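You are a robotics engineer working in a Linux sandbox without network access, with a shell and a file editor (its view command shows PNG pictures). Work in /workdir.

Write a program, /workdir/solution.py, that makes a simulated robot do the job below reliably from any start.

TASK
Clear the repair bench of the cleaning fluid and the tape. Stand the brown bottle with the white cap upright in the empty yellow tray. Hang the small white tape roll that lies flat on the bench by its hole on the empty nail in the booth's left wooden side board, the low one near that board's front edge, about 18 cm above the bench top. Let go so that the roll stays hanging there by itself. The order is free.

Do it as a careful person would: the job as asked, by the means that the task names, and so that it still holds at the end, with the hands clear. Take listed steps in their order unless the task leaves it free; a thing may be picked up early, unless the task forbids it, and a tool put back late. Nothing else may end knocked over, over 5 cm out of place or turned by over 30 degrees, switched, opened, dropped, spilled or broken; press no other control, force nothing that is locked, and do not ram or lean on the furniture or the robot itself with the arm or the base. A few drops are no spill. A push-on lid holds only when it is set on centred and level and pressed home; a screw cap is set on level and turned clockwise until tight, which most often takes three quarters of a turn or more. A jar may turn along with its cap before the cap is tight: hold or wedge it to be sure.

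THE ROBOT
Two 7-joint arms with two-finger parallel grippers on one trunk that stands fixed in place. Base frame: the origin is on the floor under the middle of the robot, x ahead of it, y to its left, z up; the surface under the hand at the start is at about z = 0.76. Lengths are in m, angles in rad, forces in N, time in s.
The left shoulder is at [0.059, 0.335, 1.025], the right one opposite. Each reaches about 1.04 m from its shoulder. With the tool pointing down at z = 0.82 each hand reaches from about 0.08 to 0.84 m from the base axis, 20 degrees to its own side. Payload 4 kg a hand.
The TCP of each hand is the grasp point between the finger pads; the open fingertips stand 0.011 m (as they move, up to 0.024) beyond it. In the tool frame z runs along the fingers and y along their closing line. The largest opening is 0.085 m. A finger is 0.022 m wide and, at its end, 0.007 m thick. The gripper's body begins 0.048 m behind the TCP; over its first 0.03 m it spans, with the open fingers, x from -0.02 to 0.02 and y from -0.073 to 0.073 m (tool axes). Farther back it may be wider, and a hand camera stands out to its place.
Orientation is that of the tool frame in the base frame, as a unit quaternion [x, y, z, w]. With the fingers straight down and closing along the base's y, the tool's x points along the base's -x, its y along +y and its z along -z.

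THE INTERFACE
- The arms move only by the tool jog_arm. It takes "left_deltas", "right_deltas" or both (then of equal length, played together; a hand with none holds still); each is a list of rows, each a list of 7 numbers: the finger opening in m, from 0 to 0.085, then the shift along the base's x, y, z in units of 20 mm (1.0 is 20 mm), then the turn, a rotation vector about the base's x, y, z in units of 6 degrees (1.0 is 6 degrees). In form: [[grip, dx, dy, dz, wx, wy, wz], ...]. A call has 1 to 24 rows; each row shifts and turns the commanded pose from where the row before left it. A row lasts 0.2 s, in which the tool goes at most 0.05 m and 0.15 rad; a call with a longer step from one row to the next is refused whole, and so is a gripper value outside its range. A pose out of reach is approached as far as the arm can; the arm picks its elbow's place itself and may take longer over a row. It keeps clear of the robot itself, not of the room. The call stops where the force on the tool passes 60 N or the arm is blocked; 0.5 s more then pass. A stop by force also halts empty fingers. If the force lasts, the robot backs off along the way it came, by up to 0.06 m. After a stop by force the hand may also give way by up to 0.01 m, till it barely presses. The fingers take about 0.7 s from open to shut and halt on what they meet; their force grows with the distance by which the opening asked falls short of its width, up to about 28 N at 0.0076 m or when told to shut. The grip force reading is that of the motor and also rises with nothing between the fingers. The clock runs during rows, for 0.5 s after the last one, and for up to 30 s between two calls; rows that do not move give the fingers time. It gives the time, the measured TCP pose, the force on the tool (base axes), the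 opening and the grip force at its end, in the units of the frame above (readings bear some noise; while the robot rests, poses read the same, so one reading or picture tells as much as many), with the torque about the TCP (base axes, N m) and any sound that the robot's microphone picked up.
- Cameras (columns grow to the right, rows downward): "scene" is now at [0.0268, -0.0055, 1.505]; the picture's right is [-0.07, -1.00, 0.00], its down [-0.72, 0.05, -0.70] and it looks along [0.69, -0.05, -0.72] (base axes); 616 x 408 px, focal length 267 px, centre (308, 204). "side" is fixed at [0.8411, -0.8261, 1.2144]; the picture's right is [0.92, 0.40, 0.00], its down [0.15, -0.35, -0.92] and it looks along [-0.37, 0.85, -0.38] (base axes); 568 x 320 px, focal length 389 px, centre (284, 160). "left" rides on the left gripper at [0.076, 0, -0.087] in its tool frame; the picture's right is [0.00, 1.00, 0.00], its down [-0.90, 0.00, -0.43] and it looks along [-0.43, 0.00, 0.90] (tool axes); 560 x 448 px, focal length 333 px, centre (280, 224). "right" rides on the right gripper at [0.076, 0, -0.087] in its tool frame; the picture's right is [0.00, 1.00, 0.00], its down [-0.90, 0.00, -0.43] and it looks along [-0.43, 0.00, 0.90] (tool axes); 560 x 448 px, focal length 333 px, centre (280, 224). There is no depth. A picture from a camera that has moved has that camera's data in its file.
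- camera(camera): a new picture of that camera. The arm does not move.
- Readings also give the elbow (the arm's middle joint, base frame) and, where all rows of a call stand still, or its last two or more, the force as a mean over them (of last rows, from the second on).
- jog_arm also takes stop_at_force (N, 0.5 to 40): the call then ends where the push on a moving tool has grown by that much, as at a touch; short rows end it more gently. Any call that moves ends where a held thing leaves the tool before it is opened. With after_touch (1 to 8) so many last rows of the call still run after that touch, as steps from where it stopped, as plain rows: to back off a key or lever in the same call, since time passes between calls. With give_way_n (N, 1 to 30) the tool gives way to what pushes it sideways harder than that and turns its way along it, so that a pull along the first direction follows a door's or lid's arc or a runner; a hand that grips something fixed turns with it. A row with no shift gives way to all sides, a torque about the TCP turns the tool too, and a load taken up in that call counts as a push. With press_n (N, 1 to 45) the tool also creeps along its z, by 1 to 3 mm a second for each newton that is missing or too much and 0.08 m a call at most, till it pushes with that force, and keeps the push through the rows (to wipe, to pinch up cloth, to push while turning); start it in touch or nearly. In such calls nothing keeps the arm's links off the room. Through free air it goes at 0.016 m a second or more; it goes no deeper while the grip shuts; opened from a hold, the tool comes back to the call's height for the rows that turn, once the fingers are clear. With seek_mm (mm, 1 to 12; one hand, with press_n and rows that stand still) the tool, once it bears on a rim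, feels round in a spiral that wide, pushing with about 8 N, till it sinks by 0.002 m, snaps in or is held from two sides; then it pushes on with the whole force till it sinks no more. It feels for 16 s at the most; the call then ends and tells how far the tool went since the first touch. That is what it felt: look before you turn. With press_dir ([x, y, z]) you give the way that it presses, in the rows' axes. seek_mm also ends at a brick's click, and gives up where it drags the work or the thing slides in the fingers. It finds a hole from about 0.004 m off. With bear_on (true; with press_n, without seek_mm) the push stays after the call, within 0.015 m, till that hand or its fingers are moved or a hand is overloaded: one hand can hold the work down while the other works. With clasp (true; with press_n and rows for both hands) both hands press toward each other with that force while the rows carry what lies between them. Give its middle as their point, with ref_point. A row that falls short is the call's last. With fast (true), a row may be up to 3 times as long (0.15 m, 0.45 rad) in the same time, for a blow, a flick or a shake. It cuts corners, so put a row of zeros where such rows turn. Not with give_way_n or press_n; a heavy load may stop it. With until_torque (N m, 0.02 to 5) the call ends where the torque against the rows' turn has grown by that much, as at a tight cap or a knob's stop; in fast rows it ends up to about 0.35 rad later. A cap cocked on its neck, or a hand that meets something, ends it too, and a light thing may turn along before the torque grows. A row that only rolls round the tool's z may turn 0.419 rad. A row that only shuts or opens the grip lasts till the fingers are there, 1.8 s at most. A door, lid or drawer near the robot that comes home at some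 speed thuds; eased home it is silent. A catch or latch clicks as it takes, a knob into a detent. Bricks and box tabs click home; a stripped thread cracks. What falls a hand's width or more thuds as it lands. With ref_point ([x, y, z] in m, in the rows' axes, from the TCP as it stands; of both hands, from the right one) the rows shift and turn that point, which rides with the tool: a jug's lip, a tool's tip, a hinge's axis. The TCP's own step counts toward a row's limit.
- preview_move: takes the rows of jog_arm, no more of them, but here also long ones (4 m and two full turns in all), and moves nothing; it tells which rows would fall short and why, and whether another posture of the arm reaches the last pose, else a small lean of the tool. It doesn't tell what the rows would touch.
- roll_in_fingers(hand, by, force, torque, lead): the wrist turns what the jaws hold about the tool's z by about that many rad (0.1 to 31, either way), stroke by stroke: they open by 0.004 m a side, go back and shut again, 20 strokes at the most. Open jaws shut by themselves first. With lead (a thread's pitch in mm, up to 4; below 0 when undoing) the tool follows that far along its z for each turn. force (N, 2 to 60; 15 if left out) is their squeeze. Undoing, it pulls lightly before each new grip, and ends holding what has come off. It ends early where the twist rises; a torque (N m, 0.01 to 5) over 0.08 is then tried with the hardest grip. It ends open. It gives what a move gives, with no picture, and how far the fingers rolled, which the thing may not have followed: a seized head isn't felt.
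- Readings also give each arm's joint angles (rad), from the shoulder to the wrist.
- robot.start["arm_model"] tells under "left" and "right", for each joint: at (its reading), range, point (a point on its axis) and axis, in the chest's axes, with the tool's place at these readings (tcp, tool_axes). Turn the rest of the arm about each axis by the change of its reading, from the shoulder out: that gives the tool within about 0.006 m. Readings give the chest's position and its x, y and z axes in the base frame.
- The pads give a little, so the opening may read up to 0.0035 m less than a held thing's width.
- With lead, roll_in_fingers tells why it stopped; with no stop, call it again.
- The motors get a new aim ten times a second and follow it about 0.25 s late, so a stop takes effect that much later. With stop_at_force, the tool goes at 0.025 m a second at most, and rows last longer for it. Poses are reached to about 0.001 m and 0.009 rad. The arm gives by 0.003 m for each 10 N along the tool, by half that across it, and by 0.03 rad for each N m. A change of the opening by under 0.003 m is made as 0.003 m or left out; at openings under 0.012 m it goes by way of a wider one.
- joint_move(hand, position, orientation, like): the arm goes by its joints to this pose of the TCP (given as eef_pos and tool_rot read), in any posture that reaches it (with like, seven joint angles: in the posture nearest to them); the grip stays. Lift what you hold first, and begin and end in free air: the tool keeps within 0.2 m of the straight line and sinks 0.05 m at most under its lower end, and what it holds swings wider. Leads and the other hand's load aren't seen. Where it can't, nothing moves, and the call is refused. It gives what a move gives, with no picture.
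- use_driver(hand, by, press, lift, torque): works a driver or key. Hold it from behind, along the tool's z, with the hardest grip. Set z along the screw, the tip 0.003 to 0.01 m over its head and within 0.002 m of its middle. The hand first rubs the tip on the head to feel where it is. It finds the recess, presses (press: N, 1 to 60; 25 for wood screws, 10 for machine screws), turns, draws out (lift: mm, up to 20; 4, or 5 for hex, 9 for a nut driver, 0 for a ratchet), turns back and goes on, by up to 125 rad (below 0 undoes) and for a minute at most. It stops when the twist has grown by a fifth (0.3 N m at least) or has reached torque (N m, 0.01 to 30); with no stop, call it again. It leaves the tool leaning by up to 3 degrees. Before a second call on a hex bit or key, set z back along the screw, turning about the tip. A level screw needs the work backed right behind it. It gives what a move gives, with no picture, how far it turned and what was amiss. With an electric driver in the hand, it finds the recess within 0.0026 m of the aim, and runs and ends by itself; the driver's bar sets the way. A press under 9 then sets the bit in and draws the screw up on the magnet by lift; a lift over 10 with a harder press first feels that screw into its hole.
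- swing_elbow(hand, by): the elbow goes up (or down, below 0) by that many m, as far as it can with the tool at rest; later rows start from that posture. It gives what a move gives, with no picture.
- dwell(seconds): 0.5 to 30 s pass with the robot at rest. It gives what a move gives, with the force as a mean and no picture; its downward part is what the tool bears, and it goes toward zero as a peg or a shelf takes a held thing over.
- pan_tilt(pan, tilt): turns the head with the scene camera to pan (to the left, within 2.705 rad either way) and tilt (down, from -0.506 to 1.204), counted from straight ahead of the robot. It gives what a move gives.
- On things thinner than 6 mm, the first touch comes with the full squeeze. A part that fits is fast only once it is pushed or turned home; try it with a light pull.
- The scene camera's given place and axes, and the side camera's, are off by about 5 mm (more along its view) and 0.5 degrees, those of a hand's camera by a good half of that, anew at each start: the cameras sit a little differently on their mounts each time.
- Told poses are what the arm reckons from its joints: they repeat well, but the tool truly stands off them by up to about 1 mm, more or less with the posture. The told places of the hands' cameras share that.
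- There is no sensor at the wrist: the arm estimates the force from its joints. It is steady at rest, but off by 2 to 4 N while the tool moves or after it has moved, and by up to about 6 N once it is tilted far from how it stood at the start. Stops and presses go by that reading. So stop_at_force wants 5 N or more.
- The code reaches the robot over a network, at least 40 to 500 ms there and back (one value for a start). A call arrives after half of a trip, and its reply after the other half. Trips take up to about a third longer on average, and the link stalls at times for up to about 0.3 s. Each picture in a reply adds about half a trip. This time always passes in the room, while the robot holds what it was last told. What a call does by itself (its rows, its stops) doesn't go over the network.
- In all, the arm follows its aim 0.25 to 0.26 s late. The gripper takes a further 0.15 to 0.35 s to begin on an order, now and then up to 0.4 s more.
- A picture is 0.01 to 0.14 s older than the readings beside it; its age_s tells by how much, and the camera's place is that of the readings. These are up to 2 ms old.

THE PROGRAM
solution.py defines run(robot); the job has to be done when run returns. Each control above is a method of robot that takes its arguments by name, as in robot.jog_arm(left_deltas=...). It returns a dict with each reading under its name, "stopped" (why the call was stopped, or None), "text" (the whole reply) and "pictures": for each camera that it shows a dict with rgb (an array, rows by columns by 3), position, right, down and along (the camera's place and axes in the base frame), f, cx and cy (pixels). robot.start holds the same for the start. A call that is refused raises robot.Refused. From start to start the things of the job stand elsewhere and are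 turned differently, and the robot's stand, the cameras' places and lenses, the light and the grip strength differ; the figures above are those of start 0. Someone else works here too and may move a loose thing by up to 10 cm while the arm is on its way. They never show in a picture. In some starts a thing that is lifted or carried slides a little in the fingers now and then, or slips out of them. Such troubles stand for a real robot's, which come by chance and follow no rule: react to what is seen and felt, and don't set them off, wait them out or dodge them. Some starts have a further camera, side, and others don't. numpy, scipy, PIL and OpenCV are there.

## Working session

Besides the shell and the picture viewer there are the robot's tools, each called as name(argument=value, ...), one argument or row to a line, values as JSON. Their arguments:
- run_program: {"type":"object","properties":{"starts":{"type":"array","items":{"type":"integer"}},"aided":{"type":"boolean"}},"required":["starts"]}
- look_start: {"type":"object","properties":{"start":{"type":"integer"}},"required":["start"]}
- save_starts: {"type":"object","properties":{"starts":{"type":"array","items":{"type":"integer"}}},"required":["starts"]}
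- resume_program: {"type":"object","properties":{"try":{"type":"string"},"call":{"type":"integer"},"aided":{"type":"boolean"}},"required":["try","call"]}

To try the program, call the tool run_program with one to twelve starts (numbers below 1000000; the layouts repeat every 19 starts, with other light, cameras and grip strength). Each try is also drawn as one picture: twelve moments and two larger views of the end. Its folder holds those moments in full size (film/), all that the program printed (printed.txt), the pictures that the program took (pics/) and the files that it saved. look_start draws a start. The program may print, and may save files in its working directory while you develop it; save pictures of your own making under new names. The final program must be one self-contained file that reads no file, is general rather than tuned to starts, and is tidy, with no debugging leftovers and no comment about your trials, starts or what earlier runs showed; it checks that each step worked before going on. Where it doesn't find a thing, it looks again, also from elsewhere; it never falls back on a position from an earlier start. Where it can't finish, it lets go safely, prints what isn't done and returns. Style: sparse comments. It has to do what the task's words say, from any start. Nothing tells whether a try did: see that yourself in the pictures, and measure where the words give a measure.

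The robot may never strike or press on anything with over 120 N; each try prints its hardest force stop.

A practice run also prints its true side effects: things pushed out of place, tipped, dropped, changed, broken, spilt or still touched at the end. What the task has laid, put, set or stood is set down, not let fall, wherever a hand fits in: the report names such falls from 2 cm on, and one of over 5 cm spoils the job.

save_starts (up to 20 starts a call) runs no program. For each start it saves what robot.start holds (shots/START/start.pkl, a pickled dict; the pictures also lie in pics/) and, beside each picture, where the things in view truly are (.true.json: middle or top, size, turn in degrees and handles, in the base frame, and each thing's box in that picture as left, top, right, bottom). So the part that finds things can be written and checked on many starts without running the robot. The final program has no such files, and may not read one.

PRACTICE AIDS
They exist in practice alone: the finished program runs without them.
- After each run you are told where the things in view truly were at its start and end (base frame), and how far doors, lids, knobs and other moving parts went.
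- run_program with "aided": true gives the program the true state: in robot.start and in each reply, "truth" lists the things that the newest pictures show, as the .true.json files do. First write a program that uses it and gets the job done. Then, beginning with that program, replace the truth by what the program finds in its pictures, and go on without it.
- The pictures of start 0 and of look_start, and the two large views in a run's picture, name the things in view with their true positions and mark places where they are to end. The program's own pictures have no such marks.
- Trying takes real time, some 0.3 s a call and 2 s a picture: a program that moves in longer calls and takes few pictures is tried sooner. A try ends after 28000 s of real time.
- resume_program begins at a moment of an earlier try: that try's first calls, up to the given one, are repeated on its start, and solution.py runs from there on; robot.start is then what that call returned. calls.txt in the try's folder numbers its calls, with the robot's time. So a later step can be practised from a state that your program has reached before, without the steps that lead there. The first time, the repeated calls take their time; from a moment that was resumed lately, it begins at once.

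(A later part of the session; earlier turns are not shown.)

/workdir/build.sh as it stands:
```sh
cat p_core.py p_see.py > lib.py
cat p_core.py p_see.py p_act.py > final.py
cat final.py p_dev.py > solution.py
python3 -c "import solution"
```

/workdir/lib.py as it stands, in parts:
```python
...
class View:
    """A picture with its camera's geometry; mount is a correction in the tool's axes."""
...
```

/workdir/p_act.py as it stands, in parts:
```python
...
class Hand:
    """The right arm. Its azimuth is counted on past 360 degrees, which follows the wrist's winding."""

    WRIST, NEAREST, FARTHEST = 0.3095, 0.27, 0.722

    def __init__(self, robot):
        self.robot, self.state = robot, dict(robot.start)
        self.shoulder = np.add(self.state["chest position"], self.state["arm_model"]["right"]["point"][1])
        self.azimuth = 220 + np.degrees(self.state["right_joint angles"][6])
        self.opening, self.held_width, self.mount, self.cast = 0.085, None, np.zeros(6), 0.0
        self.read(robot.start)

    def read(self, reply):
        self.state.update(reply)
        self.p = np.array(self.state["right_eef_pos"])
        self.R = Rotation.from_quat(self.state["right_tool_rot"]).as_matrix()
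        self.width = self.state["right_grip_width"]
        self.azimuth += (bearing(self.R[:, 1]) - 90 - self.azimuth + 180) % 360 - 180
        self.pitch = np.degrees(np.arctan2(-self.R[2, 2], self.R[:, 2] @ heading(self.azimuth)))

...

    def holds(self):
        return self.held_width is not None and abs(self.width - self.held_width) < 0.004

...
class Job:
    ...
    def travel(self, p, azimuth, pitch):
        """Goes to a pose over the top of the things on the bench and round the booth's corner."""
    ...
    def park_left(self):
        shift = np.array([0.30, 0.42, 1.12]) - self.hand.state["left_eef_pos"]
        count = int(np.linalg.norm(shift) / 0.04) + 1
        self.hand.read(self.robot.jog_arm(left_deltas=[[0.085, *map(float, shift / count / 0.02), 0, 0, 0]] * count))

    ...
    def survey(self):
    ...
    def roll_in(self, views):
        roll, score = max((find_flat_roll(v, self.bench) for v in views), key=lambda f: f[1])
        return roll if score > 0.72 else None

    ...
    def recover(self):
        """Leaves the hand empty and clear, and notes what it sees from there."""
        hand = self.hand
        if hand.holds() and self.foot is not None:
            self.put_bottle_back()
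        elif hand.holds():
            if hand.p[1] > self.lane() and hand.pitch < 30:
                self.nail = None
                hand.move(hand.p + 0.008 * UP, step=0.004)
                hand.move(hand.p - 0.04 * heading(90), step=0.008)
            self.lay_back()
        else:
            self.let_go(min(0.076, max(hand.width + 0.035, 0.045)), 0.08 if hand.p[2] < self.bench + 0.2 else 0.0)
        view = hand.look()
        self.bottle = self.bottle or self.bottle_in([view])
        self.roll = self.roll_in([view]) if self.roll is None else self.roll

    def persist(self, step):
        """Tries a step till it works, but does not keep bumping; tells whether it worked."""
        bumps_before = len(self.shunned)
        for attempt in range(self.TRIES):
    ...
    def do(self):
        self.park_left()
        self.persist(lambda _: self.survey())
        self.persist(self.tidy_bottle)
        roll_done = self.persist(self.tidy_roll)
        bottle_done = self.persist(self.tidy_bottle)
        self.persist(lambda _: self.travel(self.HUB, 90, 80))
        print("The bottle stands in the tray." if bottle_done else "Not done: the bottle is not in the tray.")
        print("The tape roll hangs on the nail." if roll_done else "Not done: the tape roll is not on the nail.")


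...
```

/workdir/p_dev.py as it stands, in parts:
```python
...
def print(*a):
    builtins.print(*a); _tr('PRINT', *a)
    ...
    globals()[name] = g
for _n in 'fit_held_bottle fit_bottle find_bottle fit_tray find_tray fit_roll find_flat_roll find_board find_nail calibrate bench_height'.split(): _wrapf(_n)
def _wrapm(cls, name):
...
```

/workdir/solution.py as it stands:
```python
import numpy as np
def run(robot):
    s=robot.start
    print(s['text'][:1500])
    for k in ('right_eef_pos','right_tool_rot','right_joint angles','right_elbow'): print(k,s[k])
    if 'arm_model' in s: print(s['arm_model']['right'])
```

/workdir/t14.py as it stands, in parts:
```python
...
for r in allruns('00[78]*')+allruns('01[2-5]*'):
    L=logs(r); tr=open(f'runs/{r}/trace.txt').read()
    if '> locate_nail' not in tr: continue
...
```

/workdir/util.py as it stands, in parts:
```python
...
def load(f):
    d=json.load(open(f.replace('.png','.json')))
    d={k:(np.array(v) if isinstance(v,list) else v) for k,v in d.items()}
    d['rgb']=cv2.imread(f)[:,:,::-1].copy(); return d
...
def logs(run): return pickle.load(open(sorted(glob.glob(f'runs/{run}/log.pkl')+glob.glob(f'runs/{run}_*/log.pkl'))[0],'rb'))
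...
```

```bash
cd /workdir && cp keep/v017.py solution.py; ls shots | tr '\n' ' '; python3 - <<'EOF'
import pickle,glob,numpy as np
np.set_printoptions(precision=2,suppress=True,floatmode='fixed',sign=' ',linewidth=200)
for f in sorted(glob.glob('/workdir/shots/*/start.pkl'),key=lambda f:int(f.split('/')[-2])):
    s=pickle.load(open(f,'rb'))
    print(f.split('/')[-2].rjust(3),np.array(s['right_joint angles']),np.array(s['right_eef_pos']),np.array(s['right_elbow']),'L',np.array(s['left_joint angles']),np.array(s['left_eef_pos']))
EOF
for f in runs/*/trace.txt; do echo -n "$f "; grep -m1 -o "q\[[^]]*\]" $f; done | awk '{print}' | sed 's/runs\///; s/\/trace.txt//' | grep -v "q\[ *-\?[01]\." | head -40
```

```text
0 1 10 11 12 13 14 15 16 17 18 2 3 4 5 6 7 8 9   0 [-0.05  0.36 -0.73  1.49  0.24  1.39  2.45] [ 0.44 -0.14  1.06] [ 0.20 -0.34  1.42] L [-0.12  0.49 -0.71  1.33  0.31  1.44  2.57] [ 0.51  0.19  1.05]
  1 [-0.19  0.53 -0.83  1.36  0.38  1.42  2.51] [ 0.51 -0.19  1.04] [ 0.26 -0.38  1.39] L [-0.19  0.30 -0.81  1.52  0.22  1.41  2.52] [ 0.43  0.17  1.07]
  2 [-0.38  0.44 -0.90  1.41  0.34  1.46  2.62] [ 0.49 -0.24  1.07] [ 0.22 -0.40  1.41] L [-0.52  0.58 -1.27  1.40  0.55  1.56  2.44] [ 0.49  0.24  1.07]
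  3 [ 0.07  0.31 -0.56  1.39  0.16  1.49  2.53] [ 0.44 -0.14  1.09] [ 0.19 -0.33  1.43] L [-0.10  0.23 -0.62  1.45  0.13  1.50  2.62] [ 0.42  0.18  1.11]
  4 [ 0.24  0.42 -0.48  1.41  0.20  1.36  2.41] [ 0.45 -0.09  1.04] [ 0.23 -0.30  1.41] L [ 0.08  0.10 -0.22  1.52  0.02  1.53  2.84] [ 0.40  0.23  1.12]
  5 [-0.20  0.24 -0.72  1.56  0.16  1.40  2.61] [ 0.42 -0.19  1.07] [ 0.15 -0.36  1.43] L [-0.18  0.20 -0.66  1.44  0.12  1.55  2.67] [ 0.41  0.20  1.12]
  6 [ 0.11  0.29 -0.50  1.31  0.14  1.57  2.55] [ 0.44 -0.14  1.12] [ 0.18 -0.32  1.43] L [-0.09  0.17 -0.52  1.42  0.09  1.57  2.71] [ 0.41  0.21  1.13]
  7 [-0.58  0.54 -1.21  1.50  0.51  1.45  2.49] [ 0.48 -0.26  1.04] [ 0.23 -0.45  1.39] L [ 0.11  0.34 -0.56  1.29  0.17  1.56  2.50] [ 0.44  0.13  1.11]
  8 [-0.03  0.34 -0.70  1.43  0.22  1.45  2.47] [ 0.44 -0.14  1.08] [ 0.20 -0.34  1.42] L [ 0.03  0.14 -0.34  1.54  0.05  1.47  2.77] [ 0.41  0.21  1.10]
  9 [ 0.10  0.34 -0.55  1.40  0.17  1.46  2.50] [ 0.44 -0.13  1.08] [ 0.20 -0.32  1.42] L [-0.05  0.20 -0.15  1.44  0.03  1.51  3.04] [ 0.45  0.30  1.11]
 10 [ 0.23  0.44 -0.51  1.42  0.22  1.34  2.39] [ 0.45 -0.08  1.03] [ 0.23 -0.30  1.41] L [ 2.41 -0.82  1.32  1.48  0.82  1.81  2.20] [ 0.47  0.28  1.09]
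 11 [-0.07  0.32 -0.68  1.53  0.20  1.36  2.50] [ 0.43 -0.16  1.05] [ 0.19 -0.34  1.43] L [ 0.08  0.23 -0.43  1.36  0.10  1.58  2.65] [ 0.43  0.17  1.13]
 12 [ 0.03  0.29 -0.57  1.35  0.15  1.55  2.55] [ 0.43 -0.15  1.12] [ 0.18 -0.33  1.43] L [ 0.09  0.24 -0.44  1.34  0.10  1.58  2.63] [ 0.43  0.17  1.13]
 13 [ 0.21  0.35 -0.45  1.31  0.15  1.52  2.50] [ 0.45 -0.11  1.10] [ 0.20 -0.31  1.42] L [-0.07  0.27 -0.64  1.46  0.16  1.47  2.57] [ 0.43  0.17  1.09]
 14 [-0.03  0.28 -0.63  1.31  0.16  1.61  2.56] [ 0.43 -0.16  1.13] [ 0.17 -0.34  1.43] L [-0.67  0.47 -1.49  1.56  0.47  1.54  2.31] [ 0.41  0.22  1.09]
 15 [-0.20  0.49 -0.79  1.35  0.34  1.44  2.56] [ 0.51 -0.20  1.05] [ 0.25 -0.38  1.40] L [-0.16  0.50 -0.77  1.36  0.35  1.41  2.55] [ 0.51  0.19  1.04]
 16 [-0.22  0.21 -0.72  1.46  0.14  1.51  2.64] [ 0.41 -0.20  1.11] [ 0.14 -0.36  1.44] L [-0.47  0.32 -1.14  1.48  0.29  1.52  2.48] [ 0.41  0.20  1.10]
 17 [ 0.05  0.37 -0.63  1.48  0.22  1.36  2.44] [ 0.44 -0.13  1.04] [ 0.21 -0.33  1.42] L [-0.39  0.19 -0.86  1.44  0.14  1.58  2.68] [ 0.40  0.22  1.13]
 18 [ 0.04  0.32 -0.60  1.34  0.18  1.54  2.51] [ 0.44 -0.14  1.11] [ 0.19 -0.33  1.42] L [-0.19  0.42 -0.67  1.40  0.26  1.41  2.67] [ 0.50  0.22  1.05]
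```

save_starts(
  starts=[140,1001,1002,1003,1004,1005,1006,1007,1008,1009,1010,1011,1012,1013,1014,1015,1016,1017,1018,1019],
)

```text
shots/140: start.pkl, pics/000_scene.true.json, pics/000_right.true.json, pics/000_left.true.json, pics/000_side.true.json
shots/1001: start.pkl, pics/000_scene.true.json, pics/000_right.true.json, pics/000_left.true.json, pics/000_side.true.json
shots/1002: start.pkl, pics/000_scene.true.json, pics/000_right.true.json, pics/000_left.true.json, pics/000_side.true.json
shots/1003: start.pkl, pics/000_scene.true.json, pics/000_right.true.json, pics/000_left.true.json, pics/000_side.true.json
shots/1004: start.pkl, pics/000_scene.true.json, pics/000_right.true.json, pics/000_left.true.json, pics/000_side.true.json
shots/1005: start.pkl, pics/000_scene.true.json, pics/000_right.true.json, pics/000_left.true.json, pics/000_side.true.json
shots/1006: start.pkl, pics/000_scene.true.json, pics/000_right.true.json, pics/000_left.true.json, pics/000_side.true.json
shots/1007: start.pkl, pics/000_scene.true.json, pics/000_right.true.json, pics/000_left.true.json, pics/000_side.true.json
shots/1008: start.pkl, pics/000_scene.true.json, pics/000_right.true.json, pics/000_left.true.json, pics/000_side.true.json
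shots/1009: start.pkl, pics/000_scene.true.json, pics/000_right.true.json, pics/000_left.true.json, pics/000_side.true.json
shots/1010: start.pkl, pics/000_scene.true.json, pics/000_right.true.json, pics/000_left.true.json, pics/000_side.true.json
shots/1011: start.pkl, pics/000_scene.true.json, pics/000_right.true.json, pics/000_left.true.json, pics/000_side.true.json
shots/1012: start.pkl, pics/000_scene.true.json, pics/000_right.true.json, pics/000_left.true.json, pics/000_side.true.json
shots/1013: start.pkl, pics/000_scene.true.json, pics/000_right.true.json, pics/000_left.true.json, pics/000_side.true.json
shots/1014: start.pkl, pics/000_scene.true.json, pics/000_right.true.json, pics/000_left.true.json, pics/000_side.true.json
shots/1015: start.pkl, pics/000_scene.true.json, pics/000_right.true.json, pics/000_left.true.json, pics/000_side.true.json
shots/1016: start.pkl, pics/000_scene.true.json, pics/000_right.true.json, pics/000_left.true.json, pics/000_side.true.json
shots/1017: start.pkl, pics/000_scene.true.json, pics/000_right.true.json, pics/000_left.true.json, pics/000_side.true.json
shots/1018: start.pkl, pics/000_scene.true.json, pics/000_right.true.json, pics/000_left.true.json, pics/000_side.true.json
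shots/1019: start.pkl, pics/000_scene.true.json, pics/000_right.true.json, pics/000_left.true.json, pics/000_side.true.json
```

save_starts(
  starts=[1020,1021,1022,1023,1024,1025,1026,1027,1028,1029,1030,1031,1032,1033,1034,1035,1036,1037,1038,1039],
)

```text
shots/1020: start.pkl, pics/000_scene.true.json, pics/000_right.true.json, pics/000_left.true.json, pics/000_side.true.json
shots/1021: start.pkl, pics/000_scene.true.json, pics/000_right.true.json, pics/000_left.true.json, pics/000_side.true.json
shots/1022: start.pkl, pics/000_scene.true.json, pics/000_right.true.json, pics/000_left.true.json, pics/000_side.true.json
shots/1023: start.pkl, pics/000_scene.true.json, pics/000_right.true.json, pics/000_left.true.json, pics/000_side.true.json
shots/1024: start.pkl, pics/000_scene.true.json, pics/000_right.true.json, pics/000_left.true.json, pics/000_side.true.json
shots/1025: start.pkl, pics/000_scene.true.json, pics/000_right.true.json, pics/000_left.true.json, pics/000_side.true.json
shots/1026: start.pkl, pics/000_scene.true.json, pics/000_right.true.json, pics/000_left.true.json, pics/000_side.true.json
shots/1027: start.pkl, pics/000_scene.true.json, pics/000_right.true.json, pics/000_left.true.json, pics/000_side.true.json
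shots/1028: start.pkl, pics/000_scene.true.json, pics/000_right.true.json, pics/000_left.true.json, pics/000_side.true.json
shots/1029: start.pkl, pics/000_scene.true.json, pics/000_right.true.json, pics/000_left.true.json, pics/000_side.true.json
shots/1030: start.pkl, pics/000_scene.true.json, pics/000_right.true.json, pics/000_left.true.json, pics/000_side.true.json
shots/1031: start.pkl, pics/000_scene.true.json, pics/000_right.true.json, pics/000_left.true.json, pics/000_side.true.json
shots/1032: start.pkl, pics/000_scene.true.json, pics/000_right.true.json, pics/000_left.true.json, pics/000_side.true.json
shots/1033: start.pkl, pics/000_scene.true.json, pics/000_right.true.json, pics/000_left.true.json, pics/000_side.true.json
shots/1034: start.pkl, pics/000_scene.true.json, pics/000_right.true.json, pics/000_left.true.json, pics/000_side.true.json
shots/1035: start.pkl, pics/000_scene.true.json, pics/000_right.true.json, pics/000_left.true.json, pics/000_side.true.json
shots/1036: start.pkl, pics/000_scene.true.json, pics/000_right.true.json, pics/000_left.true.json, pics/000_side.true.json
shots/1037: start.pkl, pics/000_scene.true.json, pics/000_right.true.json, pics/000_left.true.json, pics/000_side.true.json
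shots/1038: start.pkl, pics/000_scene.true.json, pics/000_right.true.json, pics/000_left.true.json, pics/000_side.true.json
shots/1039: start.pkl, pics/000_scene.true.json, pics/000_right.true.json, pics/000_left.true.json, pics/000_side.true.json
```

save_starts(
  starts=[1040,1041,1042,1043,1044,1045,1046,1047,1048,1049,1050,1051,1052,1053,1054,1055,1056,1057,1058,1059],
)

```text
shots/1040: start.pkl, pics/000_scene.true.json, pics/000_right.true.json, pics/000_left.true.json, pics/000_side.true.json
shots/1041: start.pkl, pics/000_scene.true.json, pics/000_right.true.json, pics/000_left.true.json, pics/000_side.true.json
shots/1042: start.pkl, pics/000_scene.true.json, pics/000_right.true.json, pics/000_left.true.json, pics/000_side.true.json
shots/1043: start.pkl, pics/000_scene.true.json, pics/000_right.true.json, pics/000_left.true.json, pics/000_side.true.json
shots/1044: start.pkl, pics/000_scene.true.json, pics/000_right.true.json, pics/000_left.true.json, pics/000_side.true.json
shots/1045: start.pkl, pics/000_scene.true.json, pics/000_right.true.json, pics/000_left.true.json, pics/000_side.true.json
shots/1046: start.pkl, pics/000_scene.true.json, pics/000_right.true.json, pics/000_left.true.json, pics/000_side.true.json
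shots/1047: start.pkl, pics/000_scene.true.json, pics/000_right.true.json, pics/000_left.true.json, pics/000_side.true.json
shots/1048: start.pkl, pics/000_scene.true.json, pics/000_right.true.json, pics/000_left.true.json, pics/000_side.true.json
shots/1049: start.pkl, pics/000_scene.true.json, pics/000_right.true.json, pics/000_left.true.json, pics/000_side.true.json
shots/1050: start.pkl, pics/000_scene.true.json, pics/000_right.true.json, pics/000_left.true.json, pics/000_side.true.json
shots/1051: start.pkl, pics/000_scene.true.json, pics/000_right.true.json, pics/000_left.true.json, pics/000_side.true.json
shots/1052: start.pkl, pics/000_scene.true.json, pics/000_right.true.json, pics/000_left.true.json, pics/000_side.true.json
shots/1053: start.pkl, pics/000_scene.true.json, pics/000_right.true.json, pics/000_left.true.json, pics/000_side.true.json
shots/1054: start.pkl, pics/000_scene.true.json, pics/000_right.true.json, pics/000_left.true.json, pics/000_side.true.json
shots/1055: start.pkl, pics/000_scene.true.json, pics/000_right.true.json, pics/000_left.true.json, pics/000_side.true.json
shots/1056: start.pkl, pics/000_scene.true.json, pics/000_right.true.json, pics/000_left.true.json, pics/000_side.true.json
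shots/1057: start.pkl, pics/000_scene.true.json, pics/000_right.true.json, pics/000_left.true.json, pics/000_side.true.json
shots/1058: start.pkl, pics/000_scene.true.json, pics/000_right.true.json, pics/000_left.true.json, pics/000_side.true.json
shots/1059: start.pkl, pics/000_scene.true.json, pics/000_right.true.json, pics/000_left.true.json, pics/000_side.true.json
```

save_starts(
  starts=[1060,1061,1062,1063,1064,1065,1066,1067,1068,1069,1070,1071,1072,1073,1074,1075,1076,1077,1078,1079],
)

```text
shots/1060: start.pkl, pics/000_scene.true.json, pics/000_right.true.json, pics/000_left.true.json, pics/000_side.true.json
shots/1061: start.pkl, pics/000_scene.true.json, pics/000_right.true.json, pics/000_left.true.json, pics/000_side.true.json
shots/1062: start.pkl, pics/000_scene.true.json, pics/000_right.true.json, pics/000_left.true.json, pics/000_side.true.json
shots/1063: start.pkl, pics/000_scene.true.json, pics/000_right.true.json, pics/000_left.true.json, pics/000_side.true.json
shots/1064: start.pkl, pics/000_scene.true.json, pics/000_right.true.json, pics/000_left.true.json, pics/000_side.true.json
shots/1065: start.pkl, pics/000_scene.true.json, pics/000_right.true.json, pics/000_left.true.json, pics/000_side.true.json
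shots/1066: start.pkl, pics/000_scene.true.json, pics/000_right.true.json, pics/000_left.true.json, pics/000_side.true.json
shots/1067: start.pkl, pics/000_scene.true.json, pics/000_right.true.json, pics/000_left.true.json, pics/000_side.true.json
shots/1068: start.pkl, pics/000_scene.true.json, pics/000_right.true.json, pics/000_left.true.json, pics/000_side.true.json
shots/1069: start.pkl, pics/000_scene.true.json, pics/000_right.true.json, pics/000_left.true.json, pics/000_side.true.json
shots/1070: start.pkl, pics/000_scene.true.json, pics/000_right.true.json, pics/000_left.true.json, pics/000_side.true.json
shots/1071: start.pkl, pics/000_scene.true.json, pics/000_right.true.json, pics/000_left.true.json, pics/000_side.true.json
shots/1072: start.pkl, pics/000_scene.true.json, pics/000_right.true.json, pics/000_left.true.json, pics/000_side.true.json
shots/1073: start.pkl, pics/000_scene.true.json, pics/000_right.true.json, pics/000_left.true.json, pics/000_side.true.json
shots/1074: start.pkl, pics/000_scene.true.json, pics/000_right.true.json, pics/000_left.true.json, pics/000_side.true.json
shots/1075: start.pkl, pics/000_scene.true.json, pics/000_right.true.json, pics/000_left.true.json, pics/000_side.true.json
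shots/1076: start.pkl, pics/000_scene.true.json, pics/000_right.true.json, pics/000_left.true.json, pics/000_side.true.json
shots/1077: start.pkl, pics/000_scene.true.json, pics/000_right.true.json, pics/000_left.true.json, pics/000_side.true.json
shots/1078: start.pkl, pics/000_scene.true.json, pics/000_right.true.json, pics/000_left.true.json, pics/000_side.true.json
shots/1079: start.pkl, pics/000_scene.true.json, pics/000_right.true.json, pics/000_left.true.json, pics/000_side.true.json
```

save_starts(
  starts=[1080,1081,1082,1083,1084,1085,1086,1087,1088,1089,1090,1091,1092,1093,1094,1095,1096,1097,1098,1099],
)

```text
shots/1080: start.pkl, pics/000_scene.true.json, pics/000_right.true.json, pics/000_left.true.json, pics/000_side.true.json
shots/1081: start.pkl, pics/000_scene.true.json, pics/000_right.true.json, pics/000_left.true.json, pics/000_side.true.json
shots/1082: start.pkl, pics/000_scene.true.json, pics/000_right.true.json, pics/000_left.true.json, pics/000_side.true.json
shots/1083: start.pkl, pics/000_scene.true.json, pics/000_right.true.json, pics/000_left.true.json, pics/000_side.true.json
shots/1084: start.pkl, pics/000_scene.true.json, pics/000_right.true.json, pics/000_left.true.json, pics/000_side.true.json
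shots/1085: start.pkl, pics/000_scene.true.json, pics/000_right.true.json, pics/000_left.true.json, pics/000_side.true.json
shots/1086: start.pkl, pics/000_scene.true.json, pics/000_right.true.json, pics/000_left.true.json, pics/000_side.true.json
shots/1087: start.pkl, pics/000_scene.true.json, pics/000_right.true.json, pics/000_left.true.json, pics/000_side.true.json
shots/1088: start.pkl, pics/000_scene.true.json, pics/000_right.true.json, pics/000_left.true.json, pics/000_side.true.json
shots/1089: start.pkl, pics/000_scene.true.json, pics/000_right.true.json, pics/000_left.true.json, pics/000_side.true.json
shots/1090: start.pkl, pics/000_scene.true.json, pics/000_right.true.json, pics/000_left.true.json, pics/000_side.true.json
shots/1091: start.pkl, pics/000_scene.true.json, pics/000_right.true.json, pics/000_left.true.json, pics/000_side.true.json
shots/1092: start.pkl, pics/000_scene.true.json, pics/000_right.true.json, pics/000_left.true.json, pics/000_side.true.json
shots/1093: start.pkl, pics/000_scene.true.json, pics/000_right.true.json, pics/000_left.true.json, pics/000_side.true.json
shots/1094: start.pkl, pics/000_scene.true.json, pics/000_right.true.json, pics/000_left.true.json, pics/000_side.true.json
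shots/1095: start.pkl, pics/000_scene.true.json, pics/000_right.true.json, pics/000_left.true.json, pics/000_side.true.json
shots/1096: start.pkl, pics/000_scene.true.json, pics/000_right.true.json, pics/000_left.true.json, pics/000_side.true.json
shots/1097: start.pkl, pics/000_scene.true.json, pics/000_right.true.json, pics/000_left.true.json, pics/000_side.true.json
shots/1098: start.pkl, pics/000_scene.true.json, pics/000_right.true.json, pics/000_left.true.json, pics/000_side.true.json
shots/1099: start.pkl, pics/000_scene.true.json, pics/000_right.true.json, pics/000_left.true.json, pics/000_side.true.json
```

```bash
cd /workdir && cat > postures.py <<'EOF'
import pickle,glob,numpy as np
np.set_printoptions(precision=2,suppress=True,floatmode='fixed',sign=' ',linewidth=200)
A=[]
for f in sorted(glob.glob('/workdir/shots/*/start.pkl'),key=lambda f:int(f.split('/')[-2])):
    s=pickle.load(open(f,'rb')); n=int(f.split('/')[-2])
    r,l=np.array(s['right_joint angles']),np.array(s['left_joint angles'])
    A.append(np.r_[s['right_eef_pos'],s['left_eef_pos'],s['right_tool_rot'],s['right_grip_width']])
    ref=np.array([0,0.35,-0.7,1.45,0.2,1.45,2.5])
    if max(np.abs(r-ref).max(),np.abs(l-ref).max())>0.85: print(n,n%19,'R',r,np.array(s['right_eef_pos']),'L',l,np.array(s['left_eef_pos']))
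A=np.array(A); print(len(A),A.min(0),A.max(0),sep='\n')
EOF
python3 postures.py
```

```text
10 10 R [ 0.23  0.44 -0.51  1.42  0.22  1.34  2.39] [ 0.45 -0.08  1.03] L [ 2.41 -0.82  1.32  1.48  0.82  1.81  2.20] [ 0.47  0.28  1.09]
140 7 R [ 2.28 -0.47  1.43  1.55  0.47  1.65  2.32] [ 0.40 -0.23  1.12] L [ 0.02  0.30 -0.58  1.46  0.16  1.44  2.54] [ 0.43  0.15  1.08]
1002 14 R [-0.05  0.33 -0.70  1.48  0.21  1.41  2.49] [ 0.43 -0.15  1.07] L [-0.79  0.58 -1.78  1.53  0.57  1.72  2.20] [ 0.39  0.25  1.12]
1011 4 R [-0.03  0.31 -0.68  1.34  0.20  1.56  2.51] [ 0.43 -0.15  1.12] L [ 2.29 -0.75  1.36  1.55  0.75  1.72  2.29] [ 0.45  0.30  1.08]
1016 9 R [-0.04  0.55 -0.71  1.31  0.35  1.41  2.50] [ 0.52 -0.15  1.03] L [ 2.25 -0.71  1.47  1.66  0.71  1.57  2.33] [ 0.45  0.30  1.04]
1030 4 R [ 0.07  0.33 -0.59  1.34  0.18  1.53  2.50] [ 0.44 -0.13  1.10] L [-0.77  0.58 -1.76  1.55  0.58  1.69  2.19] [ 0.39  0.24  1.11]
1035 9 R [ 0.10  0.34 -0.57  1.36  0.18  1.49  2.49] [ 0.44 -0.13  1.09] L [ 0.72  0.48  1.16  1.54 -0.44  1.42 -2.67] [ 0.50  0.34  1.04]
1036 10 R [ 0.25  0.36 -0.41  1.30  0.14  1.51  2.49] [ 0.45 -0.10  1.09] L [-0.86  0.43 -1.34  1.51  0.42  1.53  2.67] [ 0.44  0.32  1.09]
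1048 3 R [-0.12  0.33 -0.79  1.40  0.23  1.51  2.49] [ 0.43 -0.16  1.10] L [ 2.32 -0.71  1.49  1.59  0.71  1.61  2.32] [ 0.46  0.29  1.05]
1049 4 R [ 0.24  0.43 -0.49  1.40  0.20  1.36  2.41] [ 0.45 -0.08  1.04] L [-0.87  0.59 -1.47  1.63  0.58  1.46  2.49] [ 0.44  0.31  1.04]
1054 9 R [ 0.05  0.39 -0.68  1.41  0.25  1.43  2.41] [ 0.45 -0.12  1.06] L [ 2.27 -0.70  1.50  1.64  0.70  1.56  2.34] [ 0.46  0.30  1.04]
1078 14 R [ 0.13  0.37 -0.56  1.40  0.19  1.42  2.46] [ 0.44 -0.11  1.06] L [-0.78  0.59 -1.77  1.55  0.58  1.70  2.19] [ 0.39  0.24  1.11]
1087 4 R [ 0.42  0.41 -0.28  1.20  0.11  1.55  2.47] [ 0.46 -0.07  1.09] L [ 0.52  0.42  0.96  1.53 -0.35  1.38 -2.67] [ 0.50  0.38  1.03]
119
[ 0.40 -0.26  1.03  0.39  0.13  1.03 -0.00  1.00 -0.00 -0.00  0.09]
[ 0.52 -0.07  1.13  0.52  0.38  1.14  0.00  1.00  0.00  0.00  0.09]
```

```bash
cd /workdir && python3 - <<'EOF'
import glob,re,numpy as np
np.set_printoptions(precision=1,suppress=True,floatmode='fixed',sign=' ',linewidth=200)
G={}
for f in sorted(glob.glob('runs/*/trace.txt')):
    Q=np.array([[float(x) for x in m.split()] for m in re.findall(r'q\[([^\]]*)\]',open(f).read())])
    if len(Q): G.setdefault(f[5:8],[]).append(Q)
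for k,v in G.items():
    Q=np.vstack(v); print(k,len(v),Q.min(0),Q.max(0))
EOF
cat > solution.py <<'EOF'
import numpy as np
def run(robot):
    s=robot.start
    shift = np.array([0.30, 0.42, 1.12]) - s["left_eef_pos"]
    count = int(np.linalg.norm(shift) / 0.04) + 1
    r=robot.jog_arm(left_deltas=[[0.085, *map(float, shift / count / 0.02), 0, 0, 0]] * count)
    print(r['left_eef_pos'],r['left_joint angles'],r['left_elbow'],r['stopped'])
    r=robot.joint_move(hand='right',position=[0.44,-0.16,1.08],orientation=[0,1,0,0],like=[0,0.35,-0.7,1.45,0.2,1.45,2.5])
    print(s['right_joint angles'],'->',r['right_joint angles'],r['right_eef_pos'],r['right_tool_rot'],r['stopped'],r['time'])
    print([l for l in r['text'].split('\n') if not l.startswith(('left_','right_','chest','head'))])
EOF
```

```text
005 2 [-1.4  0.1 -1.4  0.0 -1.3 -0.4 -2.9] [ 0.9  1.4  0.7  2.4  0.5  1.9  2.3]
006 10 [-1.4  0.0 -1.4  0.2 -2.2 -0.6 -2.7] [ 1.1  1.4  0.7  2.4  0.7  1.8  2.3]
007 10 [-1.4  0.1 -1.2  0.1 -2.1 -0.4 -2.7] [ 1.3  1.4  0.6  2.4  0.6  2.1  2.3]
008 12 [-1.4  0.0 -1.2  0.4 -2.4 -0.3 -2.6] [ 1.3  1.4  0.8  2.4  0.7  1.8  2.4]
011 2 [-0.2  0.1 -0.9  0.5 -2.3  0.3 -2.6] [ 1.0  1.4  0.5  2.4  0.5  1.7  2.3]
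012 6 [-1.1  0.1 -1.4  0.0 -2.1 -0.3 -2.7] [ 1.2  1.5  0.8  2.4  1.3  1.9  2.4]
013 6 [-0.9  0.1 -2.0  0.0 -2.7 -1.9 -2.6] [ 1.5  1.6  1.2  2.4  0.6  2.0  3.1]
014 6 [-1.5  0.0 -1.3  0.0 -2.2 -0.4 -2.7] [ 1.5  1.4  1.3  2.4  0.7  2.1  2.4]
015 6 [-0.6  0.1 -0.9  0.3 -2.3 -0.4 -2.6] [ 1.8  1.3  0.9  2.4  0.8  2.1  2.4]
```

run_program(
  starts=[140,1035,1016],
  aided=true,
)

```text
start 140: the program ran to its end; ended at 11 s after 2 calls; force stops 0; side effects: none; picture: runs/024_start140/film.png
truly, at the start (base frame, m): solvent bottle middle [0.711, -0.024, 0.818], turned 36.0 degrees; yellow parts tray top [0.524, -0.303, 0.763], turned -54.0 degrees; paper tape roll middle [0.475, -0.05, 0.767], turned -90.0 degrees; paper tape roll nail top [0.691, 0.185, 0.936], turned 0.0 degrees; charging lead middle [0.633, 0.168, 1.067]; charging lead middle [0.634, 0.186, 1.068]; broken headset band middle [0.68, 0.142, 1.064], turned -90.0 degrees; charging lead plug middle [0.631, 0.168, 0.919], turned 0.0 degrees; charging lead plug middle [0.633, 0.186, 0.922], turned 3.0 degrees; string middle [0.649, 0.198, 0.927]; earbud cord middle [0.72, 0.118, 1.117]; earbud middle [0.721, 0.117, 1.019], turned 117.0 degrees; charging lead middle [0.755, 0.129, 1.001]; charging lead middle [0.768, 0.148, 1.004]; charging lead middle [0.779, 0.119, 1.031]; charging lead middle [0.773, 0.187, 0.993]
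truly, at the end (base frame, m): solvent bottle middle [0.711, -0.024, 0.818], turned 36.0 degrees; yellow parts tray top [0.524, -0.303, 0.763], turned -54.0 degrees; paper tape roll middle [0.475, -0.05, 0.767], turned -90.0 degrees; paper tape roll nail top [0.691, 0.185, 0.936], turned 0.0 degrees; parts tray middle [0.524, -0.303, 0.77], turned -54.0 degrees; data cable middle [0.6, -0.157, 0.762]; solvent bottle cap middle [0.711, -0.024, 0.869], turned 36.0 degrees; charging lead middle [0.633, 0.168, 1.067]; broken headset band middle [0.68, 0.142, 1.064], turned -90.0 degrees; earbud cord middle [0.72, 0.118, 1.117]; charging lead middle [0.634, 0.186, 1.068]; earbud middle [0.721, 0.117, 1.019], turned 117.0 degrees; charging lead plug middle [0.631, 0.168, 0.919], turned 0.0 degrees; charging lead plug middle [0.633, 0.186, 0.922], turned 3.0 degrees; charging lead middle [0.755, 0.129, 1.001]; sim tray middle [0.663, -0.354, 0.761], turned -169.0 degrees
[0.3002, 0.4196, 1.1196] [0.979, -0.358, 0.923, 1.77, 0.279, 1.59, 3.061] [-0.013, 0.453, 1.4212] None
[2.279, -0.473, 1.433, 1.548, 0.471, 1.653, 2.32] -> [-0.052, 0.318, -0.667, 1.438, 0.201, 1.454, 2.529] [0.44, -0.16, 1.0804] [0.0, 1.0, -0.002, 0.001] None 10.8
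['time: 10.8']

start 1035: the program ran to its end; ended at 4 s after 2 calls; force stops 0; side effects: none; picture: runs/024_start1035/film.png
truly, at the start (base frame, m): solvent bottle middle [0.767, 0.122, 0.818], turned -90.0 degrees; yellow parts tray top [0.575, -0.116, 0.763], turned -89.0 degrees; paper tape roll middle [0.375, 0.0, 0.767], turned -90.0 degrees; paper tape roll nail top [0.591, 0.235, 0.936], turned 0.0 degrees; charging lead middle [0.534, 0.236, 1.068]; charging lead middle [0.533, 0.218, 1.067]; charging lead plug middle [0.533, 0.236, 0.922], turned 3.0 degrees; broken headset band middle [0.58, 0.192, 1.064], turned -90.0 degrees; charging lead plug middle [0.531, 0.218, 0.919], turned 0.0 degrees; charging lead middle [0.673, 0.237, 0.993]; earbud middle [0.621, 0.167, 1.019], turned 117.0 degrees; charging lead middle [0.677, 0.225, 1.001]; charging lead middle [0.668, 0.198, 1.004]; charging lead middle [0.677, 0.21, 1.003]; earbud cord middle [0.62, 0.168, 1.117]; charging lead middle [0.655, 0.178, 1.001]
truly, at the end (base frame, m): solvent bottle middle [0.767, 0.122, 0.818], turned -90.0 degrees; yellow parts tray top [0.575, -0.116, 0.763], turned -89.0 degrees; paper tape roll middle [0.375, 0.0, 0.767], turned -90.0 degrees; paper tape roll nail top [0.591, 0.235, 0.936], turned 0.0 degrees; charging lead middle [0.534, 0.236, 1.068]; charging lead middle [0.533, 0.218, 1.067]; data cable middle [0.5, -0.107, 0.762]; parts tray middle [0.575, -0.116, 0.77], turned -89.0 degrees; charging lead plug middle [0.533, 0.236, 0.922], turned 3.0 degrees; charging lead plug middle [0.531, 0.218, 0.919], turned 0.0 degrees; broken headset band middle [0.58, 0.192, 1.064], turned -90.0 degrees; sim tray middle [0.563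, -0.304, 0.761], turned -169.0 degrees; soldering station dial middle [0.609, -0.308, 0.78], turned to 0.0 degrees (shut 0.0, open 140.0); earbud cord middle [0.62, 0.168, 1.117]; earbud middle [0.621, 0.167, 1.019], turned 117.0 degrees; tweezer leg middle [0.642, -0.101, 0.764], turned to -0.0 degrees (shut 0.0, open 3.0)
truly, parts that move: tweezer leg turns from 0 (shut) to 3 (open) degrees: -0 at the start, -0 to -0 on the way, -0 at the end; soldering station dial turns from 0 (shut) to 140 (open) degrees: 0 at the start, 0 to 0 on the way, 0 at the end
[0.2997, 0.4199, 1.1208] [0.689, -0.258, 0.789, 1.766, 0.182, 1.557, -3.06] [-0.015, 0.401, 1.433] None
[0.096, 0.34, -0.571, 1.361, 0.182, 1.492, 2.487] -> [-0.066, 0.321, -0.679, 1.44, 0.201, 1.452, 2.529] [0.4398, -0.1602, 1.08] [0.0, 1.0, 0.0, 0.0] None 3.5
['time: 3.5']

start 1016: the program ran to its end; ended at 3 s after 2 calls; force stops 0; side effects: none; picture: runs/024_start1016/film.png
truly, at the start (base frame, m): solvent bottle middle [0.767, 0.122, 0.818], turned -90.0 degrees; yellow parts tray top [0.575, -0.116, 0.763], turned -89.0 degrees; paper tape roll middle [0.375, 0.0, 0.767], turned -90.0 degrees; paper tape roll nail top [0.591, 0.235, 0.936], turned 0.0 degrees; charging lead middle [0.534, 0.236, 1.068]; charging lead middle [0.533, 0.218, 1.067]; charging lead plug middle [0.533, 0.236, 0.922], turned 3.0 degrees; string middle [0.549, 0.248, 0.927]; charging lead plug middle [0.531, 0.218, 0.919], turned 0.0 degrees; broken headset band middle [0.58, 0.192, 1.064], turned -90.0 degrees; earbud middle [0.621, 0.167, 1.019], turned 117.0 degrees; earbud cord middle [0.62, 0.168, 1.117]; charging lead middle [0.673, 0.237, 0.993]; charging lead middle [0.677,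 0.225, 1.001]; charging lead middle [0.655, 0.178, 1.001]; charging lead middle [0.668, 0.198, 1.004]
truly, at the end (base frame, m): solvent bottle middle [0.767, 0.122, 0.818], turned -90.0 degrees; yellow parts tray top [0.575, -0.116, 0.763], turned -89.0 degrees; paper tape roll middle [0.375, 0.0, 0.767], turned -90.0 degrees; paper tape roll nail top [0.591, 0.235, 0.936], turned 0.0 degrees; charging lead middle [0.534, 0.236, 1.068]; charging lead middle [0.533, 0.218, 1.067]; data cable middle [0.5, -0.107, 0.762]; parts tray middle [0.575, -0.116, 0.77], turned -89.0 degrees; charging lead plug middle [0.533, 0.236, 0.922], turned 3.0 degrees; string middle [0.549, 0.248, 0.927]; charging lead plug middle [0.531, 0.218, 0.919], turned 0.0 degrees; broken headset band middle [0.58, 0.192, 1.064], turned -90.0 degrees; sim tray middle [0.563, -0.304, 0.761], turned -169.0 degrees; soldering station dial middle [0.609, -0.308, 0.78], turned to 0.0 degrees (shut 0.0, open 140.0); earbud cord middle [0.62, 0.168, 1.117]; tweezer leg middle [0.642, -0.101, 0.764], turned to -0.0 degrees (shut 0.0, open 3.0)
truly, parts that move: tweezer leg turns from 0 (shut) to 3 (open) degrees: -0 at the start, -0 to -0 on the way, -0 at the end; soldering station dial turns from 0 (shut) to 140 (open) degrees: 0 at the start, 0 to 0 on the way, 0 at the end
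[0.2993, 0.4199, 1.1199] [1.566, -0.747, 0.867, 1.773, 0.572, 1.852, 2.468] [0.0661, 0.6122, 1.337] None
[-0.045, 0.55, -0.707, 1.306, 0.347, 1.405, 2.499] -> [-0.061, 0.321, -0.679, 1.436, 0.202, 1.456, 2.527] [0.4399, -0.1605, 1.0803] [0.0, 1.0, -0.002, 0.0] None 3.3
['time: 3.3']
```

```bash
cd /workdir && python3 - <<'EOF'
def sub(path,old,new):
    s=open(path).read(); assert s.count(old)==1,(path,old,s.count(old)); open(path,'w').write(s.replace(old,new))
sub('p_act.py','''    WRIST, NEAREST, FARTHEST = 0.3095, 0.27, 0.722
''','''    WRIST, NEAREST, FARTHEST = 0.3095, 0.27, 0.722
    HOME = dict(position=[0.44, -0.16, 1.08], orientation=[0, 1, 0, 0], like=[0, 0.35, -0.7, 1.45, 0.2, 1.45, 2.5])
''')
sub('p_act.py','''        self.azimuth = 220 + np.degrees(self.state["right_joint angles"][6])
''','')
sub('p_act.py','''        self.read(robot.start)

''','''        self.read_afresh(robot.start)

    def read_afresh(self, reply):
        self.azimuth = 220 + np.degrees(reply["right_joint angles"][6])
        self.read(reply)

''')
sub('p_act.py','''    def holds(self):
''','''    def at_joint_limit(self):
        margins = np.transpose(self.state["arm_model"]["right"]["range"]) - self.state["right_joint angles"]
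        return np.abs(margins).min() < 0.05

    def go_home(self):
        """Takes up a posture that leaves the joints room for all later poses."""
        self.read_afresh(self.robot.joint_move(hand="right", **self.HOME))

    def holds(self):
''')
sub('p_act.py','''        """Leaves the hand empty and clear, and notes what it sees from there."""
        hand = self.hand
''','''        """Leaves the hand empty and clear, and notes what it sees from there."""
        hand, wound_up = self.hand, self.hand.at_joint_limit()
''')
sub('p_act.py','''        self.roll = self.roll_in([view]) if self.roll is None else self.roll
''','''        self.roll = self.roll_in([view]) if self.roll is None else self.roll
        if wound_up:
            self.travel(self.HUB, hand.azimuth, 90)
            hand.go_home()
''')
sub('p_act.py','''        self.park_left()
        self.persist(lambda _: self.survey())
''','''        self.persist(lambda _: self.park_left())
        self.persist(lambda _: self.hand.go_home())
        self.persist(lambda _: self.survey())
''')
sub('p_dev.py','fit_roll find_flat_roll find_board find_nail','fit_roll find_flat_roll colour_cast find_board fit_board find_nail')
EOF
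sh build.sh && awk 'length>120' final.py | wc -l && sed -i 's/^        self.persist(lambda _: self.hand.go_home())$/        pass/' solution.py && diff <(cat final.py p_dev.py) solution.py
```

```text
0
1144c1144
<         self.persist(lambda _: self.hand.go_home())
---
>         pass
```

run_program(
  starts=[140],
  aided=true,
)

```text
start 140: the program ran to its end; ended at 169 s after 110 calls; force stops 0; side effects: none; picture: runs/025_start140/film.png
truly, at the start (base frame, m): solvent bottle middle [0.711, -0.024, 0.818], turned 36.0 degrees; yellow parts tray top [0.524, -0.303, 0.763], turned -54.0 degrees; paper tape roll middle [0.475, -0.05, 0.767], turned -90.0 degrees; paper tape roll nail top [0.691, 0.185, 0.936], turned 0.0 degrees; charging lead middle [0.633, 0.168, 1.067]; charging lead middle [0.634, 0.186, 1.068]; broken headset band middle [0.68, 0.142, 1.064], turned -90.0 degrees; charging lead plug middle [0.631, 0.168, 0.919], turned 0.0 degrees; charging lead plug middle [0.633, 0.186, 0.922], turned 3.0 degrees; string middle [0.649, 0.198, 0.927]; earbud cord middle [0.72, 0.118, 1.117]; earbud middle [0.721, 0.117, 1.019], turned 117.0 degrees; charging lead middle [0.755, 0.129, 1.001]; charging lead middle [0.768, 0.148, 1.004]; charging lead middle [0.779, 0.119, 1.031]; charging lead middle [0.773, 0.187, 0.993]
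truly, at the end (base frame, m): solvent bottle middle [0.525, -0.306, 0.822], turned 31.0 degrees; yellow parts tray top [0.524, -0.303, 0.763], turned -54.0 degrees; paper tape roll middle [0.691, 0.185, 0.923], turned -180.0 degrees; paper tape roll nail top [0.691, 0.185, 0.936], turned 0.0 degrees; solvent bottle cap middle [0.525, -0.306, 0.873], turned 31.0 degrees; data cable middle [0.6, -0.157, 0.762]; broken headset band middle [0.68, 0.142, 1.064], turned -90.0 degrees; charging lead middle [0.633, 0.168, 1.067]; parts tray middle [0.524, -0.303, 0.77], turned -54.0 degrees; earbud middle [0.721, 0.117, 1.019], turned 117.0 degrees; earbud cord middle [0.72, 0.118, 1.117]; charging lead middle [0.634, 0.186, 1.068]; charging lead plug middle [0.631, 0.168, 0.919], turned 0.0 degrees; charging lead middle [0.755, 0.129, 1.001]; charging lead plug middle [0.633, 0.186, 0.922], turned 3.0 degrees; charging lead middle [0.779, 0.119, 1.031]
truly, parts that move: tweezer leg turns from 0 (shut) to 3 (open) degrees: -0 at the start, -0 to -0 on the way, -0 at the end; display flex connector turns from 0 (shut) to 115 (open) degrees: -0 at the start, -0 to -0 on the way, -0 at the end; battery flex connector turns from 0 (shut) to 115 (open) degrees: -0 at the start, -0 to -0 on the way, -0 at the end; soldering station dial turns from 0 (shut) to 140 (open) degrees: 0 at the start, 0 to 0 on the way, 0 at the end
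Trying again: the arm fell short of its aim
The bottle stands in the tray.
The tape roll hangs on the nail.
```

```bash
cd /workdir && cat > extremes.py <<'EOF'
import pickle,glob,numpy as np,cv2
import lib
from scipy.spatial.transform import Rotation
rows=[]
for f in sorted(glob.glob('/workdir/shots/*/start.pkl'),key=lambda f:int(f.split('/')[-2])):
    s=pickle.load(open(f,'rb')); n=int(f.split('/')[-2])
    pic=s['pictures']['right']
    v=lib.View(pic,(np.array(s['right_eef_pos']),Rotation.from_quat(s['right_tool_rot']).as_matrix()),0.085)
    g=cv2.cvtColor(v.rgb,cv2.COLOR_RGB2GRAY).astype(np.float32)
    m=np.zeros(g.shape,bool); m[60:200,150:410]=1
    lg=np.median(v.logs[m]-v.logs[m][:,1:2],0)
    fine=np.abs(g-cv2.GaussianBlur(g,(0,0),1)); coarse=np.abs(cv2.GaussianBlur(g,(0,0),1)-cv2.GaussianBlur(g,(0,0),2.5))
    e=coarse>np.percentile(coarse,99)
    rows.append([n,lg[0],lg[2],np.median(g[m]),np.median(fine[m]),fine[e].mean()/coarse[e].mean(),pic['f'],(g>250).mean()])
A=np.array(rows); np.set_printoptions(precision=2,suppress=True,linewidth=200)
for k,name in enumerate(['r-g','b-g','light','grain','sharp','f','burnt'],1):
    o=np.argsort(A[:,k]); print(name.ljust(6),'median %.2f'%np.median(A[:,k]),'low',' '.join('%d:%.2f'%(A[i,0],A[i,k]) for i in o[:5]),'| high',' '.join('%d:%.2f'%(A[i,0],A[i,k]) for i in o[::-1][:5]))
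EOF
python3 extremes.py
```

```text
r-g    median 0.11 low 1084:0.01 1049:0.03 1066:0.03 1010:0.03 1019:0.04 | high 3:0.18 1016:0.17 14:0.17 1030:0.17 1060:0.17
b-g    median -0.11 low 1060:-0.19 1023:-0.19 9:-0.18 1040:-0.18 1018:-0.18 | high 1084:-0.02 1063:-0.02 1045:-0.03 1036:-0.04 1064:-0.04
light  median 93.00 low 11:65.00 1077:69.00 1046:75.00 1038:75.00 1082:76.00 | high 1026:126.00 1003:118.00 1062:118.00 1022:115.00 18:114.00
grain  median 1.05 low 17:0.54 1037:0.55 1078:0.58 1049:0.62 1047:0.62 | high 140:1.75 1021:1.64 1012:1.61 1089:1.60 1013:1.58
sharp  median 0.64 low 1077:0.45 1037:0.46 1016:0.46 1024:0.47 17:0.47 | high 1059:0.81 1097:0.81 1060:0.80 1013:0.79 140:0.77
f      median 332.60 low 0:332.60 1:332.60 2:332.60 3:332.60 4:332.60 | high 1099:332.60 1098:332.60 1097:332.60 1096:332.60 1095:332.60
burnt  median 0.01 low 15:0.00 14:0.00 11:0.00 8:0.00 1010:0.00 | high 1:0.03 1022:0.03 1062:0.03 1073:0.03 1032:0.03
```

```bash
cd /workdir && sh build.sh && cp final.py solution.py && cp final.py keep/v026.py
```

```text
(no output)
```

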